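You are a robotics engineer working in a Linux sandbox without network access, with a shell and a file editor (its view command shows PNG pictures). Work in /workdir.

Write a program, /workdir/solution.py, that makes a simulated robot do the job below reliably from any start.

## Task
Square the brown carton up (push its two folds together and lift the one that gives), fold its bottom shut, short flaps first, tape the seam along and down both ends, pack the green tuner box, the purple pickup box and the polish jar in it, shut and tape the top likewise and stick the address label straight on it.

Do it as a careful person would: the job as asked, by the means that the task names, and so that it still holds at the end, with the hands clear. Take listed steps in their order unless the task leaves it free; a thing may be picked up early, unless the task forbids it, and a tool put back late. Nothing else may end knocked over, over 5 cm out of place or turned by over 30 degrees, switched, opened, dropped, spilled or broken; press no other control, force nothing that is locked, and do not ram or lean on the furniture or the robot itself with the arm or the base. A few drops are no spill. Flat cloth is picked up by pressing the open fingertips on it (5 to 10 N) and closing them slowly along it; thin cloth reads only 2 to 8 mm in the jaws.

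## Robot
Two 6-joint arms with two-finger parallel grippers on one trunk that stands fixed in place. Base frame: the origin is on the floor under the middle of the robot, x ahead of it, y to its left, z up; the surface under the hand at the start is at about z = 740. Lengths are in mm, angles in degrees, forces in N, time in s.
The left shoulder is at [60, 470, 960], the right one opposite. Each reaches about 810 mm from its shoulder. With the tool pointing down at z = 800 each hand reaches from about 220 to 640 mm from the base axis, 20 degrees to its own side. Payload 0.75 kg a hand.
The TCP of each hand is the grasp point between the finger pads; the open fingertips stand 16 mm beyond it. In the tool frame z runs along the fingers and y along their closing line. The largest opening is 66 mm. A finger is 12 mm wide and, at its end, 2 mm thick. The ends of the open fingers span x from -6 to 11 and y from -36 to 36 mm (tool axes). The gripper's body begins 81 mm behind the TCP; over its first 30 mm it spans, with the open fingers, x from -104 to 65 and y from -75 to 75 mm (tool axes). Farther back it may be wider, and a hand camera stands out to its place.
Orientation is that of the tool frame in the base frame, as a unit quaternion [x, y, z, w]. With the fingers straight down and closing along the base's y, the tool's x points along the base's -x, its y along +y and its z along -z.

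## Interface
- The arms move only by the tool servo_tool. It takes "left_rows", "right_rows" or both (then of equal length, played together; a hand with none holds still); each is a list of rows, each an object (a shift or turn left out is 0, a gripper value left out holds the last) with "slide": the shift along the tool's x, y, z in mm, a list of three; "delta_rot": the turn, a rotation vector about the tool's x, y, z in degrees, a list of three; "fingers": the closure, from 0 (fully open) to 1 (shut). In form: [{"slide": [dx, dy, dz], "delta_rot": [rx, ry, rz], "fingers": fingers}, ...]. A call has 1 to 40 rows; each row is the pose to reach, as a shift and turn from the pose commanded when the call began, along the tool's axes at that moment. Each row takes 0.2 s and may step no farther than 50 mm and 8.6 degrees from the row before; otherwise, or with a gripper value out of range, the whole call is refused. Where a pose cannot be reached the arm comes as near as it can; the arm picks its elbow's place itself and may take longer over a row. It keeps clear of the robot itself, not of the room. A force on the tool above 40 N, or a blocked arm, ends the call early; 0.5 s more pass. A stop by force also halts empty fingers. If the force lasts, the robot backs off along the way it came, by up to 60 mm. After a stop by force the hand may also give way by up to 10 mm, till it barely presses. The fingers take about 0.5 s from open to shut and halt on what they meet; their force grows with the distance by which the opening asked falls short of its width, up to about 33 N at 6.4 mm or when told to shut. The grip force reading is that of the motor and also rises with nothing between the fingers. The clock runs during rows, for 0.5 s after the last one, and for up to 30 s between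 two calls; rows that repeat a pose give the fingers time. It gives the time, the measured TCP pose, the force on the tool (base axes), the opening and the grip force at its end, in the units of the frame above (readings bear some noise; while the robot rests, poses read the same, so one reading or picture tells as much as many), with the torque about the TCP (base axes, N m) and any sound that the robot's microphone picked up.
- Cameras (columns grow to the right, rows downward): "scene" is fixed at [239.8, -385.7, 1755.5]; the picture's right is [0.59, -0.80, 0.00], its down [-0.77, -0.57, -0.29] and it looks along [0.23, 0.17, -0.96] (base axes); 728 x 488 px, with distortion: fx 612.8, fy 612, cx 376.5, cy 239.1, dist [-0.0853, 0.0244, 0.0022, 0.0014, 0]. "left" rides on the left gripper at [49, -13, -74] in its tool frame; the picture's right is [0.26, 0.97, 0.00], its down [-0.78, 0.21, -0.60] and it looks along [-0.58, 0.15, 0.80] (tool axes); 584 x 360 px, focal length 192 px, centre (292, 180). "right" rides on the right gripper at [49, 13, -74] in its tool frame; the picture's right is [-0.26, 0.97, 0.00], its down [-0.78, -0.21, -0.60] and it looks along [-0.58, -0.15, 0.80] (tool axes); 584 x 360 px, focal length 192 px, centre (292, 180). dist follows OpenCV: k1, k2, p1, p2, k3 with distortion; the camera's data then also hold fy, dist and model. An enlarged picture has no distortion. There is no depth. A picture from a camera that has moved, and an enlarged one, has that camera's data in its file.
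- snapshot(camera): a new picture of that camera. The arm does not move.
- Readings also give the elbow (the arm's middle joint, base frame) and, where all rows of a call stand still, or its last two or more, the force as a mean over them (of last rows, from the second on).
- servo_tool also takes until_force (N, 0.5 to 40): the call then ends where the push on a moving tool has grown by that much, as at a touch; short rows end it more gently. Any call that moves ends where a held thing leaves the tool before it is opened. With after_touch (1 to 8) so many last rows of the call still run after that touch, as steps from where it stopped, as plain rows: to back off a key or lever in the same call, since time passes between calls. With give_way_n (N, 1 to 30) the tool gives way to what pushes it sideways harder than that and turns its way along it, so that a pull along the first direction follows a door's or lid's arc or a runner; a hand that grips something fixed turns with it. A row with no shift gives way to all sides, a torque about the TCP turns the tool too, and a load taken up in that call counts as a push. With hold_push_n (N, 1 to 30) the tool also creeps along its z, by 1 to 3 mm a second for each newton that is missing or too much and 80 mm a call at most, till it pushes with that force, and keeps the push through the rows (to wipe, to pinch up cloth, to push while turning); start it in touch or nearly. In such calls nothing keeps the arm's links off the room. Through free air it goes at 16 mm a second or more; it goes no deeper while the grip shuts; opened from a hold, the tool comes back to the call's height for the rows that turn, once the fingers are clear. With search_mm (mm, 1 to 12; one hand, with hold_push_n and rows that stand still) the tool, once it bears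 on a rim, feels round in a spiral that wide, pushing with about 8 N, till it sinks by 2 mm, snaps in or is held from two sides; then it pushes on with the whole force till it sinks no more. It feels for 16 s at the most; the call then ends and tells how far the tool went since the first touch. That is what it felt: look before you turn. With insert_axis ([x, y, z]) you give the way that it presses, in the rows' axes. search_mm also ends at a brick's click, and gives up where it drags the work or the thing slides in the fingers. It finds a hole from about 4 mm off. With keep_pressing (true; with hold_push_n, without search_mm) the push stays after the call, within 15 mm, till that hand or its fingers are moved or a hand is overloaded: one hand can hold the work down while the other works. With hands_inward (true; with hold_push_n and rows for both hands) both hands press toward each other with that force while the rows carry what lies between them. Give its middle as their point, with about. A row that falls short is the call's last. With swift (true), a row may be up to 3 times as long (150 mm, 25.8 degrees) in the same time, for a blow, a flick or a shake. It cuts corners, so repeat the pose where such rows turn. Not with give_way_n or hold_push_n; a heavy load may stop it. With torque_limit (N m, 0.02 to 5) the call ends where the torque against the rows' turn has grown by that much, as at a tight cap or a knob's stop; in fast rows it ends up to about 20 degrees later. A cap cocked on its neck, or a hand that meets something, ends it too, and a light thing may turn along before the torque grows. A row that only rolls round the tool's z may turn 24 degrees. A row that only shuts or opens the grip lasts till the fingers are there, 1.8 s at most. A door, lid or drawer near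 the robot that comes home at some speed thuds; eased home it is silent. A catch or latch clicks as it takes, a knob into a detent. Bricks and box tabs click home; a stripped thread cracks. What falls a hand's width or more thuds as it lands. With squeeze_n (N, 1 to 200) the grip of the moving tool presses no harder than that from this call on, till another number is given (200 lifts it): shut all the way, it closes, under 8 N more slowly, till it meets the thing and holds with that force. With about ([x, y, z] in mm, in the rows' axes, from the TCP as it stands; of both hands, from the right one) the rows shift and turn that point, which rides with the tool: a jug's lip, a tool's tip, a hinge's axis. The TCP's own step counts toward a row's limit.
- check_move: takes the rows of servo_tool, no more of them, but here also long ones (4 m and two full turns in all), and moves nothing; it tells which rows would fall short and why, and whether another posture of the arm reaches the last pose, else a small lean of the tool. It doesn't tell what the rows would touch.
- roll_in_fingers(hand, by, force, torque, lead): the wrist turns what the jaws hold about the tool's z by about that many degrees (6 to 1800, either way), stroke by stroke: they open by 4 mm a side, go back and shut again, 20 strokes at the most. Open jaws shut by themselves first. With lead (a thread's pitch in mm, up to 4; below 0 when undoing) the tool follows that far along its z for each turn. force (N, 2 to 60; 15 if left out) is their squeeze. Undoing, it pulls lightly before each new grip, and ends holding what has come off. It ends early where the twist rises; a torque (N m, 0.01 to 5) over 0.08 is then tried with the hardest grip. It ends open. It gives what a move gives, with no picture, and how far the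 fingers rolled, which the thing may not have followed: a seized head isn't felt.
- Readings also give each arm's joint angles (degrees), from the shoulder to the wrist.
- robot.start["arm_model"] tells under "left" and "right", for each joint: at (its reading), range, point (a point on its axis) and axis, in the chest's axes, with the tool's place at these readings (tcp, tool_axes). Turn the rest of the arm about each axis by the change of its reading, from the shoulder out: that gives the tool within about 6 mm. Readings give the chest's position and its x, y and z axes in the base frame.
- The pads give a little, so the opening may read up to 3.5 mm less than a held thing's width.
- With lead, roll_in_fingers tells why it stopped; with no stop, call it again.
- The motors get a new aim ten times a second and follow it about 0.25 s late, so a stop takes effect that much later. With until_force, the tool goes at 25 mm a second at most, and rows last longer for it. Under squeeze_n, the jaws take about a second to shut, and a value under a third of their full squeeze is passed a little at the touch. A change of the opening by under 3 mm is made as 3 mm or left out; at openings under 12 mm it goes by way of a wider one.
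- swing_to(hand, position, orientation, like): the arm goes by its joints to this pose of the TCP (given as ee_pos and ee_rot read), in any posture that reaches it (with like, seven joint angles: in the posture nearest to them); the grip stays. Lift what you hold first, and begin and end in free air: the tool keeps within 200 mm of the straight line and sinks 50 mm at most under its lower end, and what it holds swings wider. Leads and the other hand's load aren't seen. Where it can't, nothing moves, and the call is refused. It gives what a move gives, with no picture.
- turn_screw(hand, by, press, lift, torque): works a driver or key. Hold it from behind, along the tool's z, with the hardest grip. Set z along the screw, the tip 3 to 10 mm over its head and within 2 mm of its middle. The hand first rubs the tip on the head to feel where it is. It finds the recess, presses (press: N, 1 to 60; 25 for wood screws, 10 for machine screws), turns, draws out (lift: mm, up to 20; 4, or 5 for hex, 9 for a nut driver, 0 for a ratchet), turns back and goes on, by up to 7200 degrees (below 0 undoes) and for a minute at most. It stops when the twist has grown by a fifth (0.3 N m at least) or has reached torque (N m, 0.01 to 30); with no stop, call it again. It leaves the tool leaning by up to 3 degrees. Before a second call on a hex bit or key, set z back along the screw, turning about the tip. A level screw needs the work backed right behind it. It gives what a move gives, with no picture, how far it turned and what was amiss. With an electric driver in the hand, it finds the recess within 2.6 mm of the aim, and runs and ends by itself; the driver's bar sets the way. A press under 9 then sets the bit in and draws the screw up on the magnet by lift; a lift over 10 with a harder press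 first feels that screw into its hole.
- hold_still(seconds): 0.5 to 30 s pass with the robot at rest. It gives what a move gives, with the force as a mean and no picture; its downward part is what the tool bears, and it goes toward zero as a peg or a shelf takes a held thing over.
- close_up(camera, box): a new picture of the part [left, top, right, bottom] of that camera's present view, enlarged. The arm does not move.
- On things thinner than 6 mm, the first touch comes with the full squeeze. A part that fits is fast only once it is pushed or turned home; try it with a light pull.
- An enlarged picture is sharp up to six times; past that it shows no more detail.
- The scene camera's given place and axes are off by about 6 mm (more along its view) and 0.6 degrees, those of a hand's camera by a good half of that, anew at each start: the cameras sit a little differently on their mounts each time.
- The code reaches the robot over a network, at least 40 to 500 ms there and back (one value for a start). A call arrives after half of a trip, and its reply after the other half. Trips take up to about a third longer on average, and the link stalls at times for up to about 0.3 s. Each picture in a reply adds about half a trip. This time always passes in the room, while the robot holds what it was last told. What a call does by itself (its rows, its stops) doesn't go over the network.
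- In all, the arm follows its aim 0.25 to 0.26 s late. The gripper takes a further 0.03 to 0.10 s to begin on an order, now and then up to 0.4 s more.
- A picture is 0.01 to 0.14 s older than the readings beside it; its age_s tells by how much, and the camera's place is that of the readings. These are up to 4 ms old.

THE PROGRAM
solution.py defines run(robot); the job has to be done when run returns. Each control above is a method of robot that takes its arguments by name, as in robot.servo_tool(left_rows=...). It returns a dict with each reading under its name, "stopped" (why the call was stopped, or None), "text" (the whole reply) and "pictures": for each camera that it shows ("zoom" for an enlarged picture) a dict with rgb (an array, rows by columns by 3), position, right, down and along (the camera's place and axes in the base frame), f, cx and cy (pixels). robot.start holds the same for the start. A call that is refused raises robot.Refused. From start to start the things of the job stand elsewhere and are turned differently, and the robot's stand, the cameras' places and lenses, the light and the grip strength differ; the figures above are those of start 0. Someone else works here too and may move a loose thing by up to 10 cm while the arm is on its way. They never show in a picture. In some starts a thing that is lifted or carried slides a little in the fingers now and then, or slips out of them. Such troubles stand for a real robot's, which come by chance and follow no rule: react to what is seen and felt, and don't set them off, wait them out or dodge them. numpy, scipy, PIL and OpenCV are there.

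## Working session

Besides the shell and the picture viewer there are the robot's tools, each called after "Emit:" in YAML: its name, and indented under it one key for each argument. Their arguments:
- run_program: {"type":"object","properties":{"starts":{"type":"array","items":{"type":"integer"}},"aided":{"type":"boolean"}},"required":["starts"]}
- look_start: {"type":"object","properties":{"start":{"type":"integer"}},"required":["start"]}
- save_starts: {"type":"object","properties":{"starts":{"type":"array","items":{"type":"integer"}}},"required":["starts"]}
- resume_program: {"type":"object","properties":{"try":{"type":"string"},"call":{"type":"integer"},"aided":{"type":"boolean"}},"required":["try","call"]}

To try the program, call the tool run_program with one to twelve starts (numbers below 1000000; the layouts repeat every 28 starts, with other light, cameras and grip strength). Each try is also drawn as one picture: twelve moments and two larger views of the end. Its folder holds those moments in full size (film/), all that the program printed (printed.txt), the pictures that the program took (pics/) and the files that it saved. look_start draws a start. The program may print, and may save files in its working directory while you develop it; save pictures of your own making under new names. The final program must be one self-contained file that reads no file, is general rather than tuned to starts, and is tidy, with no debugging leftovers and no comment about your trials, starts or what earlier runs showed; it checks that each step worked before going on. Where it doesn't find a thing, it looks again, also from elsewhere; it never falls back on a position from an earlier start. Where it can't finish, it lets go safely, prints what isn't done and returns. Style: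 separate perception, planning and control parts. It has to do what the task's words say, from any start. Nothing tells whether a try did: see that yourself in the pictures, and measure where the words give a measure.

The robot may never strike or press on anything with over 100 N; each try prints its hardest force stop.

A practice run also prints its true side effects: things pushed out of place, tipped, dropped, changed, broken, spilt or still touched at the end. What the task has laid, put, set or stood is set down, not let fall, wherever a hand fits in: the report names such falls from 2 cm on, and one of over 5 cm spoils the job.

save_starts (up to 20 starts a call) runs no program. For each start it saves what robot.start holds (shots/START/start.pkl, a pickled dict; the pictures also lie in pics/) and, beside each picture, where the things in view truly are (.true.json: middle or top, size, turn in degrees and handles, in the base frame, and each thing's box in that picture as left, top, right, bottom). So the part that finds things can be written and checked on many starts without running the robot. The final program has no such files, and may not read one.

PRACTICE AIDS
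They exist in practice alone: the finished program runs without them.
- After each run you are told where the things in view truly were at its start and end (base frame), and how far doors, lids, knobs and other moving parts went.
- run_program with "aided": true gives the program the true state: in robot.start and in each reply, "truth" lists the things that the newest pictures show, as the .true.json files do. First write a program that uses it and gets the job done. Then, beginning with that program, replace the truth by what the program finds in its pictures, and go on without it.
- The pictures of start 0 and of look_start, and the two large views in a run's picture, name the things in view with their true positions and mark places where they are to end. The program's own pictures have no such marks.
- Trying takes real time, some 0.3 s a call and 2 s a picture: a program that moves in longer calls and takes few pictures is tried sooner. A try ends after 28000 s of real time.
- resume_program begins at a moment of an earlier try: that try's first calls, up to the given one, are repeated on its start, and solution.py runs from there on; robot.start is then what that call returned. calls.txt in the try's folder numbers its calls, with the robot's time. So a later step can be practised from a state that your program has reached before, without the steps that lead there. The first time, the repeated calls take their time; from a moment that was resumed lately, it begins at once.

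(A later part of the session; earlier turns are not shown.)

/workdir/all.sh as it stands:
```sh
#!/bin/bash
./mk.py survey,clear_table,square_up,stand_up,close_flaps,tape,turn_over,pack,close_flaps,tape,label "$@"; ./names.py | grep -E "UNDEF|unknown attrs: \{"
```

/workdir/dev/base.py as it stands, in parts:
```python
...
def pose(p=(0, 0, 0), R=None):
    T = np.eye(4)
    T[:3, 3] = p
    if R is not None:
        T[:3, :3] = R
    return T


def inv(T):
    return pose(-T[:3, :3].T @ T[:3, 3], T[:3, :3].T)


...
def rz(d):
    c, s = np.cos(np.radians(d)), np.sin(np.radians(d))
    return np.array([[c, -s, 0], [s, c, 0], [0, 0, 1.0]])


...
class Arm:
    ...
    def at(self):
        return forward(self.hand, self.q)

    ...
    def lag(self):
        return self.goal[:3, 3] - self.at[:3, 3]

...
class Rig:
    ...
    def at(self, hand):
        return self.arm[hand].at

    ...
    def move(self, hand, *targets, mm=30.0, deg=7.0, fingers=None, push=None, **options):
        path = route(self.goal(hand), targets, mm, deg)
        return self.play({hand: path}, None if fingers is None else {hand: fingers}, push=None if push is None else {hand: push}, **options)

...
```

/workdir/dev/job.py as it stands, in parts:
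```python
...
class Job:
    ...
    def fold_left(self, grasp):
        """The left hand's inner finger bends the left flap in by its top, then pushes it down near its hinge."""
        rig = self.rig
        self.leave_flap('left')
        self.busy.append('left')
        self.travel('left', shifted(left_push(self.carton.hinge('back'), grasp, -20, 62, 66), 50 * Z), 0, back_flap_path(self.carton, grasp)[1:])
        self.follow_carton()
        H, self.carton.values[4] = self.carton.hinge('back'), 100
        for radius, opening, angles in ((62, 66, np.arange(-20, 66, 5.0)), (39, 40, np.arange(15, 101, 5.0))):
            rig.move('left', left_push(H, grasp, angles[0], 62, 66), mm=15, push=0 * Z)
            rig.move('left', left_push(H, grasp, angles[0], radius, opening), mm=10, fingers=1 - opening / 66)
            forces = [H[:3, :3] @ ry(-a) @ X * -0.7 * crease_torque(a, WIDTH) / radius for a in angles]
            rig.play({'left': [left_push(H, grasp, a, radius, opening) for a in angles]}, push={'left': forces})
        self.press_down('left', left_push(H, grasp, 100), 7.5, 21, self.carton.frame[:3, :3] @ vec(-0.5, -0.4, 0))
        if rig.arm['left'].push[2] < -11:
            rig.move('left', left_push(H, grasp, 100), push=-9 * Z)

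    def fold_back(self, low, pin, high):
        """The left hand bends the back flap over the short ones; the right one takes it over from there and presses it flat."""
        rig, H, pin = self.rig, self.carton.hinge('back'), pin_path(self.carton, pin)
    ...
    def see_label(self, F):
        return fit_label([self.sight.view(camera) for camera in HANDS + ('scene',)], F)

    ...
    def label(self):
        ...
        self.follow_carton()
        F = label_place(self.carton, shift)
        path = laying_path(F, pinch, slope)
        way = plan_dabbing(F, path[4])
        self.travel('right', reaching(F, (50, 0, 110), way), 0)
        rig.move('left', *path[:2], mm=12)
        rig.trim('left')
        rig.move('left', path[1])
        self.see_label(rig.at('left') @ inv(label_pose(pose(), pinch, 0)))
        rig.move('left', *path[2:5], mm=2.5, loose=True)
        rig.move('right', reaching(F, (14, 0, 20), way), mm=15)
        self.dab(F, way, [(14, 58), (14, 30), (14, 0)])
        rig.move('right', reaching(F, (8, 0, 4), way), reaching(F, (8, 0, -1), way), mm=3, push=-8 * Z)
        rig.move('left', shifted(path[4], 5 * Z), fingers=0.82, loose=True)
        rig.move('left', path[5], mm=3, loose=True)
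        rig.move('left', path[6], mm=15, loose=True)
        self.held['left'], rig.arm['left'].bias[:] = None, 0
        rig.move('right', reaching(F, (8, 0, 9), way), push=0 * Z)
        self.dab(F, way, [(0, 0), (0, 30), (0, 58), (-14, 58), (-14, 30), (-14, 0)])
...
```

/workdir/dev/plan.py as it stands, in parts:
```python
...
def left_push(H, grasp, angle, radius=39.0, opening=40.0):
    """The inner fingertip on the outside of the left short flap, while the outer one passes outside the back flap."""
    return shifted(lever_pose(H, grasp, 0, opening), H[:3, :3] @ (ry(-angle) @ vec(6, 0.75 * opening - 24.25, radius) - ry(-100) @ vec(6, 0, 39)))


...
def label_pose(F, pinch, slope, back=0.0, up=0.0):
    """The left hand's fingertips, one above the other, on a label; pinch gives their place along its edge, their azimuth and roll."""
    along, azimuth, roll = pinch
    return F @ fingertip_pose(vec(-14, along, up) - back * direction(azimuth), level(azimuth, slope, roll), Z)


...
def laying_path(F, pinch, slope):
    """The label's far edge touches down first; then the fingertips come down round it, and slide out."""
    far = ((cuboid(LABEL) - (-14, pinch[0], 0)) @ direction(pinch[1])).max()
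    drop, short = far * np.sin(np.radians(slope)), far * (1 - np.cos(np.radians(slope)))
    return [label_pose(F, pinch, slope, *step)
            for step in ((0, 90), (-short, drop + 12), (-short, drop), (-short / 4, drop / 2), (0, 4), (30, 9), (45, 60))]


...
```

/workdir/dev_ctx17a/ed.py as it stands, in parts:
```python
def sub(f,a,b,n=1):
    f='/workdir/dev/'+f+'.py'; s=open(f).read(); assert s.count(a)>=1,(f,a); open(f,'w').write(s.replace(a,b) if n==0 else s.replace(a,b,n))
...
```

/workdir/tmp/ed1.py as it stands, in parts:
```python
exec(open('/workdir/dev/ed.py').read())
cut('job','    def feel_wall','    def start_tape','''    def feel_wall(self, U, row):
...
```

```bash
cd /workdir; sed -n 120,378p dev/base.py
```

```text
        q5 = k * np.degrees(np.arccos(np.clip(M[2, 2], -1, 1)))
        q4 = np.degrees(np.arctan2(k * M[1, 2], k * M[0, 2]))
        q6 = np.degrees(np.arctan2(k * M[2, 1], -k * M[2, 0]))
        out.append(vec(q1, q2, q3, -s * q4, q5, -s * q6))
    return out


def margin(q):
    return float(np.min(np.minimum(q - LOW, HIGH - q)))


def posture(hand, T):
    """The joint angles for a tool pose, with the wrist bent the usual way if its ranges allow."""
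    for q in postures(hand, T):
        if margin(q) > 0:
            return q
    raise Trouble('the %s hand cannot reach' % hand)


def line(A, B, mm=30.0, deg=7.0):
    d, a = gap(A, B)
    n = max(1, int(np.ceil(max(d / mm, a / deg))))
    return [blend(A, B, (i + 1) / n) for i in range(n)]


class Trouble(Exception):
    """A step that did not work."""


def follow(hand, path, q):
    """The joint angles along a path for an arm that begins at q; None where it is out of reach."""
    out = []
    for T in path:
        qs = postures(hand, T)
        if not qs:
            return None
        q = min(qs, key=lambda c: np.abs(c - q)[3:].sum())
        out.append(q)
    return np.array(out)


def nearest(hand, T, q):
    """The joint angles, not far from q, that give a pose; where it is just out of reach, those that come nearest to it."""
    low, high = np.maximum(LOW + 0.3, (-180, -180, 17, -180, -180, -180)), HIGH - 0.3
    exact = min(postures(hand, T), key=lambda c: np.abs(c - q)[3:].sum(), default=None)
    if exact is not None and (exact >= low).all() and (exact <= high).all() and np.abs(exact - q).max() < 90:
        return exact

    def miss(v):
        D = inv(T) @ forward(hand, v)
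        return np.concatenate([apply(D, (0, 0, 16)) - (0, 0, 16), 3 * rotvec(D[:3, :3]), 0.02 * (v - q)])

    found = least_squares(miss, np.clip(q, low + 0.1, high - 0.1), bounds=(low, high), max_nfev=30)
    if np.linalg.norm(found.fun[:6]) > 60:
        raise Trouble('the %s hand cannot reach' % hand)
    return found.x


STIFFNESS = vec(2.5, 5.0, 4.0, 1.0, 1.5, 0.5)


def torques(hand, q, loads):
    """Joint torques in N m from forces, each given as (link, point in the link's frame, force)."""
    frames, s = links(hand, q), SIDE[hand]
    upper, fore, wrist, tool = frames
    axes = np.array([-s * Z, upper[:3, 1], upper[:3, 1], -s * fore[:3, 2], wrist[:3, 1], -s * tool[:3, 2]])
    points = np.array([F[:3, 3] for F in (upper, upper, fore, wrist, wrist, tool)])
    total = np.zeros(6)
    for link, point, force in loads:
        n = (2, 4, 5, 6)[link]
        total[:n] += (axes * np.cross(apply(frames[link], point) - points, force)).sum(1)[:n] / 1000
    return total


WEIGHTS = [(0, (20, 0, 205), -7.75 * Z), (1, (0, 0, 186), -7.16 * Z), (2, (0, 0, 46), -1.13 * Z), (3, (-5, 0, -90), -5.89 * Z)]


def refined(hand, q, position):
    """Joint readings, made to agree with the finer reading of the hand's position."""
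    p = forward(hand, q)[:3, 3]
    J = np.column_stack([(forward(hand, q + 0.1 * e)[:3, 3] - p) / 0.1 for e in np.eye(6)])
    return q + J.T @ np.linalg.solve(J @ J.T + np.eye(3), np.asarray(position, float) - p)


class Arm:
    """One arm: where it truly is, where it is wanted, and the order that makes up for offsets, sag and friction."""

    def __init__(self, hand):
        self.hand = hand
        self.offset = np.zeros(6)
        self.bias = np.zeros(6)
        self.drag = np.zeros(6)
        self.push, self.point, self.load = np.zeros(3), vec(0, 0, 16), []
        self.read = self.want = self.sent = None
        self.in_step = False

    @property
    def q(self):
        return self.read + self.offset

    @property
    def at(self):
        return forward(self.hand, self.q)

    @property
    def goal(self):
        return forward(self.hand, self.want)

    @property
    def lag(self):
        return self.goal[:3, 3] - self.at[:3, 3]

    def stay(self):
        self.want, self.sent, self.drag, self.push = self.q, forward(self.hand, self.read), np.zeros(6), np.zeros(3)
        self.in_step = False

    def order(self, q, drag, push):
        weight = torques(self.hand, q, WEIGHTS)
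        sag = vec(0, 0.17, -0.1, 0, 0, 0) - vec(0, 0.25, 0, 0.79, 1.0, 0) * weight
        friction = vec(0.2, 0.56 + 0.07 * abs(weight[1]), 0.4, 0.23, 0.24, 0.2)
        effort = torques(self.hand, q, [(3, self.point, push)] + self.load) / STIFFNESS
        return np.clip(q - self.offset + sag + effort + self.bias + drag * friction, LOW + 0.3, HIGH - 0.3)

    def orders(self, qs, pushes):
        want, drag, out = self.want, self.drag, []
        for q, push in zip(qs, pushes):
            drag = np.clip(drag + (q - want) / 0.25, -1, 1)
            want = q
            out.append((want, drag, push, forward(self.hand, self.order(q, drag, push))))
        return out


class Rig:
    """The two arms, driven by true poses."""

    def __init__(self, robot):
        self.robot = robot
        self.arm = {h: Arm(h) for h in HANDS}
        self.take(robot.start)
        for arm in self.arm.values():
            arm.stay()

    def take(self, reply):
        short = re.search(r'.*out of reach.*', reply['text'])
        self.reply = reply = dict(reply, stopped=reply.get('stopped') or (short and short.group()))
        for h, arm in self.arm.items():
            arm.read = refined(h, np.delete(np.array(reply[h + '_joint angles'], float), 2), reply[h + '_ee_pos'])
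            arm.force = np.array(reply.get(h + '_mean force', reply[h + '_force']), float)
            arm.width = reply[h + '_grip_width']
        return reply

    def goal(self, hand):
        return self.arm[hand].goal

    def at(self, hand):
        return self.arm[hand].at

    def play(self, paths, fingers=None, **options):
        """Takes the hands through their poses, one pose a row."""
        joints = {h: list(accumulate(path, lambda q, T: nearest(h, T, q), initial=self.arm[h].want))[1:] for h, path in paths.items()}
        return self.drive(joints, fingers, **options)

    def drive(self, joints, fingers=None, push=None, loose=False, **options):
        """Plays joint angles; push gives the force that a hand is to exert at the end, or one for each row."""
        n, plan = max(len(qs) for qs in joints.values()), {}
        for h, qs in joints.items():
            arm = self.arm[h]
            forces = np.asarray((push or {}).get(h, arm.push), float)
            forces = np.linspace(arm.push, forces, n + 1)[1:] if forces.ndim == 1 else forces
            plan[h] = arm.orders(qs + qs[-1:] * (n - len(qs)), forces)
        grips = [{h: {'fingers': float(np.ravel(f)[min(i, np.size(f) - 1)])} for h, f in (fingers or {}).items()} for i in range(n)]
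        first = 0
        while first < n:
            steps, last, rows = [], {h: self.arm[h].sent for h in plan}, {}
            for i in range(first, min(first + 40, n)):
                k = max(len(line(last[h], plan[h][i][3], 48.0, 8.3)) for h in plan)
                steps += [(i, j + 1 == k, {h: blend(last[h], plan[h][i][3], (j + 1) / k) for h in plan}) for j in range(k)]
                last = steps[-1][2]
            for h in plan:
                moves = [(i, inv(self.arm[h].sent) @ sent[h]) for i, _, sent in steps[:40]]
                rows[h + '_rows'] = [{'slide': D[:3, 3].tolist(), 'delta_rot': rotvec(D[:3, :3]).tolist(), **grips[i].get(h, {})} for i, D in moves]
            reply = self.take(self.robot.servo_tool(**rows, **options))
            stop = reply['stopped'] or ''
            row = re.search(r'row (\d+)', stop)
            i, reached, sent = steps[min(int(row.group(1)) if row else 40, 40, len(steps)) - 1]
            first = i + reached
            for h in plan:
                self.arm[h].want, self.arm[h].drag, self.arm[h].push, self.arm[h].sent = *plan[h][i][:3], sent[h]
            if stop:
                self.recover(stop, plan)
                if not (loose and 'left the tool' in stop):
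                    break
        self.reply = reply
        return reply

    def recover(self, stop, moving):
        """After a stop both arms are told to stay where they are: one that was not at fault takes up its push again."""
        for h, arm in self.arm.items():
            if h + ' hand' in stop or list(moving) == [h]:
                arm.stay()
            elif 'out of reach' not in stop:
                arm.sent = forward(h, arm.read)
        for h, arm in self.arm.items():
            if h not in moving and arm.push.any() and 'out of reach' not in stop:
                self.drive({h: [arm.want]})

    def move(self, hand, *targets, mm=30.0, deg=7.0, fingers=None, push=None, **options):
        path = route(self.goal(hand), targets, mm, deg)
        return self.play({hand: path}, None if fingers is None else {hand: fingers}, push=None if push is None else {hand: push}, **options)

    def touch(self, hand, way, distance, give=4.0, step=3.0):
        """Steps on from free air till the hand stays behind by give; tells whether it met something."""
        arm, way = self.arm[hand], unit(way)
        least = np.inf
        for _ in range(int(np.ceil(distance / step))):
            self.move(hand, shifted(arm.goal, step * way))
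            least = min(least, arm.lag @ way)
            if self.reply['stopped'] or arm.lag @ way > least + give:
                return True
        return False

    def both(self, L, R, mm=30.0, deg=7.0, fingers=None, **options):
        ends = {'left': L, 'right': R}
        n = max(len(line(self.goal(h), T, mm, deg)) for h, T in ends.items())
        return self.play({h: [blend(self.goal(h), T, (i + 1) / n) for i in range(n)] for h, T in ends.items()}, fingers, **options)

    def grip(self, hand, closure, rows=3, **options):
        return self.drive({hand: [self.arm[hand].want] * rows}, {hand: closure}, **options)

    def swing(self, hand, q):
        arm = self.arm[hand]
        drag = np.clip((q - arm.q) / 0.25, -1, 1)
        order = arm.order(q, drag, np.zeros(3))
        T = forward(hand, order)
        try:
            reply = self.take(self.robot.swing_to(hand=hand, position=T[:3, 3].tolist(), like=np.insert(order, 2, 0.0).tolist(),
                                                  orientation=Rotation.from_matrix(T[:3, :3]).as_quat().tolist()))
        except self.robot.Refused:
            return arm.stay()
        arm.want, arm.drag, arm.push, arm.sent, arm.in_step = q, drag, np.zeros(3), T, True
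        if reply['stopped']:
            arm.stay()

    def lower(self, hand, *targets, mm=15.0):
        """Takes a hand down from pose to pose while nothing is in its way; tells whether it got through."""
        return all(not self.move(hand, T, mm=mm)['stopped'] and self.arm[hand].lag[2] > -9 for T in targets)

    def trim(self, hand):
        """In free air: takes what the arm still lags, as under a load, into its later orders."""
        arm = self.arm[hand]
        arm.bias = np.clip(arm.bias + arm.want - arm.q, -6, 6)


def route(A, targets, mm=30.0, deg=7.0):
    path = []
    for B in targets:
        path += line(A, B, mm, deg)
        A = B
    return path
```

```bash
cd /workdir; grep -E "label" runs/086_start[12]/log.txt | cut -c1-190; cat dev/ed.py; cat final.py; sed -n '/^def label_place/,$p' dev/plan.py
```

```text
runs/086_start1/log.txt:  err tape  -4,-3,0 label 0,-2,0 leafl -84,6,88 green 0,0,0 purpl 0,2,0 polis 0,1,0 carton -3,-2,0,0 | [ 1.4  0.2 -0.1 -3.  -0.9 -0.7] [-0.2 -0.1 -0.2  0.2  0.9  2.2]
runs/086_start1/log.txt:plan take the label (2.28 (0 -20 -90) 26 26 14) 2.3
runs/086_start1/log.txt:   label #541 0,-3,0,0,-1,0 0.99 at 568,10,815 19 [569.0, 10.0, 815.0] -71.0 0
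runs/086_start1/log.txt:   label #551 0,0,0,0,0,0 0.00 at 568,10,815 19 [458.0, -180.0, 930.0] -152.0 28
runs/086_start1/log.txt:plan press the label on (180 65 180) 0.1
runs/086_start1/log.txt:   label #560 -1,-2,-1,0,1,-1 1.00 at 461,-186,874 -57 [461.0, -185.0, 871.0] -152.0 28
runs/086_start1/log.txt:   label #576 -4,6,-1,1,0,-3 1.00 at 460,-180,846 -59 [466.0, -172.0, 845.0] -151.0 0
runs/086_start1/log.txt:     ~ label done #579 t=1017 cpu 1: C 511,-159,792 y-57.0 t90; wall 87; Tlrfb 90,90,90,90
runs/086_start2/log.txt:  err tape  4,7,1 label -3,10,1 leafl ? green -2,8,-1 purpl -5,7,-1 polis -5,7,0 carton -1,7,0,0 | [ 0.8  0.4 -0.  -4.4  1.4 -3.1] [ 0.5 -0.2  0.1  1.3 -1.  -1.7]
runs/086_start2/log.txt:plan take the label (1.47 (0 -20 -90) 12 26 14) 1.5
runs/086_start2/log.txt:   label #548 -1,-1,-2,0,0,0 1.00 at 513,85,815 -0 [516.0, 76.0, 815.0] -90.0 0
runs/086_start2/log.txt:   label #558 0,0,0,0,0,0 0.00 at 513,85,815 -0 [455.0, -185.0, 930.0] -150.0 28
runs/086_start2/log.txt:plan press the label on (180 65 180) 0.1
runs/086_start2/log.txt:   label #567 -1,-3,-1,0,2,0 0.98 at 458,-181,873 -55 [457.0, -190.0, 871.0] -149.0 28
runs/086_start2/log.txt:   label #583 0,-2,-1,0,0,-1 1.00 at 456,-177,846 -57 [455.0, -185.0, 845.0] -150.0 0
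runs/086_start2/log.txt:     ~ label done #586 t=1007 cpu 1: C 503,-172,792 y-58.0 t90; wall 90; Tlrfb 90,90,90,90
def sub(f,a,b,n=1):
    f='/workdir/dev/'+f+'.py'; s=open(f).read(); assert s.count(a)>=1,(f,a); open(f,'w').write(s.replace(a,b) if n==0 else s.replace(a,b,n))
def cut(f,a,b,new):
    f='/workdir/dev/'+f+'.py'; s=open(f).read(); i=s.index(a); j=len(s) if b is None else s.index(b,i); open(f,'w').write(s[:i]+new+s[j:])
def add(f,new):
    open('/workdir/dev/'+f+'.py','a').write(new)
#!/usr/bin/env python3
"""final.py -> solution.py without the development part"""
src='\n\n'.join(open('/workdir/dev/'+a+'.py').read().rstrip('\n')+'\n' for a in 'base shape eye find geo plan job main'.split())
open('/workdir/solution.py','w').write(src)
compile(src,'solution.py','exec')
print(len(src.split('\n')),'lines')
def label_place(carton, shift):
    return carton.seam @ pose((shift, -42, SURFACE), rz(180))


def plan_label(feeder, carton, blocks):
    """The pinch on the label, the hand's slope at the feeder and at the carton, and the label's shift from the carton's middle."""
    body = body_block(carton)

    def taking(pinch, slope):
        path = peeling_path(feeder.frame @ ON_FEEDER, pinch, slope)
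        return strain('left', path) + slope / 60 + shortfall(clearance(path, blocks + [body, TOP], 30), 14, 4), slope

    def laying(pinch, slope, shift):
        path = laying_path(label_place(carton, shift), pinch, slope)
        return (strain('left', path) + shortfall(clearance(path, blocks + feeder.blocks, 0), 14, 4) + slope / 60 + shift / 60
                + shortfall(body.distance(apply(path[4], BODY)).min(), 8, 2)), slope, shift

    def plan(pinch):
        take = min(taking(pinch, slope) for slope in (12, 18, 26, 34))
        lay = min(laying(pinch, slope, shift) for slope in LAYING_SLOPES for shift in (0, 14))
        return take[0] + lay[0] + abs(pinch[1]) / 80, pinch, take[1], *lay[1:]

    pinches = [(along, azimuth, roll) for along, azimuth in PINCHES for roll in (90, -90)]
    return best([plan(pinch) for pinch in pinches], lambda p: p[0], 'take the label', 12)[1:]


LAYING_SLOPES = (18, 26, 34, 44)
PINCHES = ((0, 20), (0, 0), (0, -20), (10, -35), (20, -50), (20, -65))


def plan_dabbing(F, laid):
    """How the right hand stands to press the label on, clear of the left one."""
    left = arm_blocks('left', postures('left', laid)[0])[2:4]

    def cost(way):
        path = [reaching(F, (12, 0, z), way) for z in (110, 0)]
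        return strain('right', path) + shortfall(clearance(path, left), 25, 8) + (70 - way[1]) / 50

    return best([(180, down, roll) for down in (45, 55, 65) for roll in (0, 180)], cost, 'press the label on', 12)
```

```bash
cd /workdir; cat > /tmp/e.py <<'EOF'
exec(open('/workdir/dev/ed.py').read())
sub('job',"""        if rig.arm['left'].push[2] < -11:
            rig.move('left', left_push(H, grasp, 100), push=-9 * Z)
""","""        if rig.arm['left'].push[2] < -11:
            rig.move('left', left_push(H, grasp, 100), push=-9 * Z)
        if rig.arm['left'].lag[2] > 6:
            rig.move('left', left_push(H, grasp, 100), push=(rig.arm['left'].lag[2] / 3 - 9) * Z)
""")
sub('job',"""        self.see_label(rig.at('left') @ inv(label_pose(pose(), pinch, 0)))
        rig.move('left', *path[2:5], mm=2.5, loose=True)
""","""        off, agreement = self.see_label(rig.at('left') @ inv(label_pose(pose(), pinch, 0)))
        if agreement > 0.6:
            path = laying_path(F @ inv(pose((*off[:2], 0), rz(off[5]))), pinch, slope)
        rig.move('left', *path[1:5], mm=2.5, loose=True)
""")
EOF
python3 /tmp/e.py; sed -n '/^def label_pose/,/^def label_place/p' dev/plan.py; grep -n "def left_push" -A12 dev/plan.py; ./all.sh; time ./dry.py 5 | tail -3
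```

```text
def label_pose(F, pinch, slope, back=0.0, up=0.0):
    """The left hand's fingertips, one above the other, on a label; pinch gives their place along its edge, their azimuth and roll."""
    along, azimuth, roll = pinch
    return F @ fingertip_pose(vec(-14, along, up) - back * direction(azimuth), level(azimuth, slope, roll), Z)


def peeling_path(F, pinch, slope):
    return [label_pose(F, pinch, slope, *step) for step in ((40, 70), (35, 6), (0, 0), (4, 10), (14, 26), (35, 70))]


def laying_path(F, pinch, slope):
    """The label's far edge touches down first; then the fingertips come down round it, and slide out."""
    far = ((cuboid(LABEL) - (-14, pinch[0], 0)) @ direction(pinch[1])).max()
    drop, short = far * np.sin(np.radians(slope)), far * (1 - np.cos(np.radians(slope)))
    return [label_pose(F, pinch, slope, *step)
            for step in ((0, 90), (-short, drop + 12), (-short, drop), (-short / 4, drop / 2), (0, 4), (30, 9), (45, 60))]


def label_place(carton, shift):
215:def left_push(H, grasp, angle, radius=39.0, opening=40.0):
216-    """The inner fingertip on the outside of the left short flap, while the outer one passes outside the back flap."""
217-    return shifted(lever_pose(H, grasp, 0, opening), H[:3, :3] @ (ry(-angle) @ vec(6, 0.75 * opening - 24.25, radius) - ry(-100) @ vec(6, 0, 39)))
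218-
219-
220-def low_pinch(H, grasp, angle, opening=CARD, back=0.0):
221-    """The left hand on the foot of the back flap; or with its outer finger lifted off that, and drawn back."""
222-    T = flap_pose(H, grasp, angle, angle, height=4) @ pose((0, 0, -back))
223-    return shifted(T, ((CARD - opening) / 3 + min(back / 3, 8)) * H[:3, :3] @ rot(X, -angle) @ Y)
224-
225-
226-def back_flap_path(carton, grasp):
227-    """The outline of the left hand's way as it folds the left flap and the back flap."""
dry ok 5 t=930 cpu 43
real	0m43.248s
user	0m43.277s
sys	0m0.092s
```

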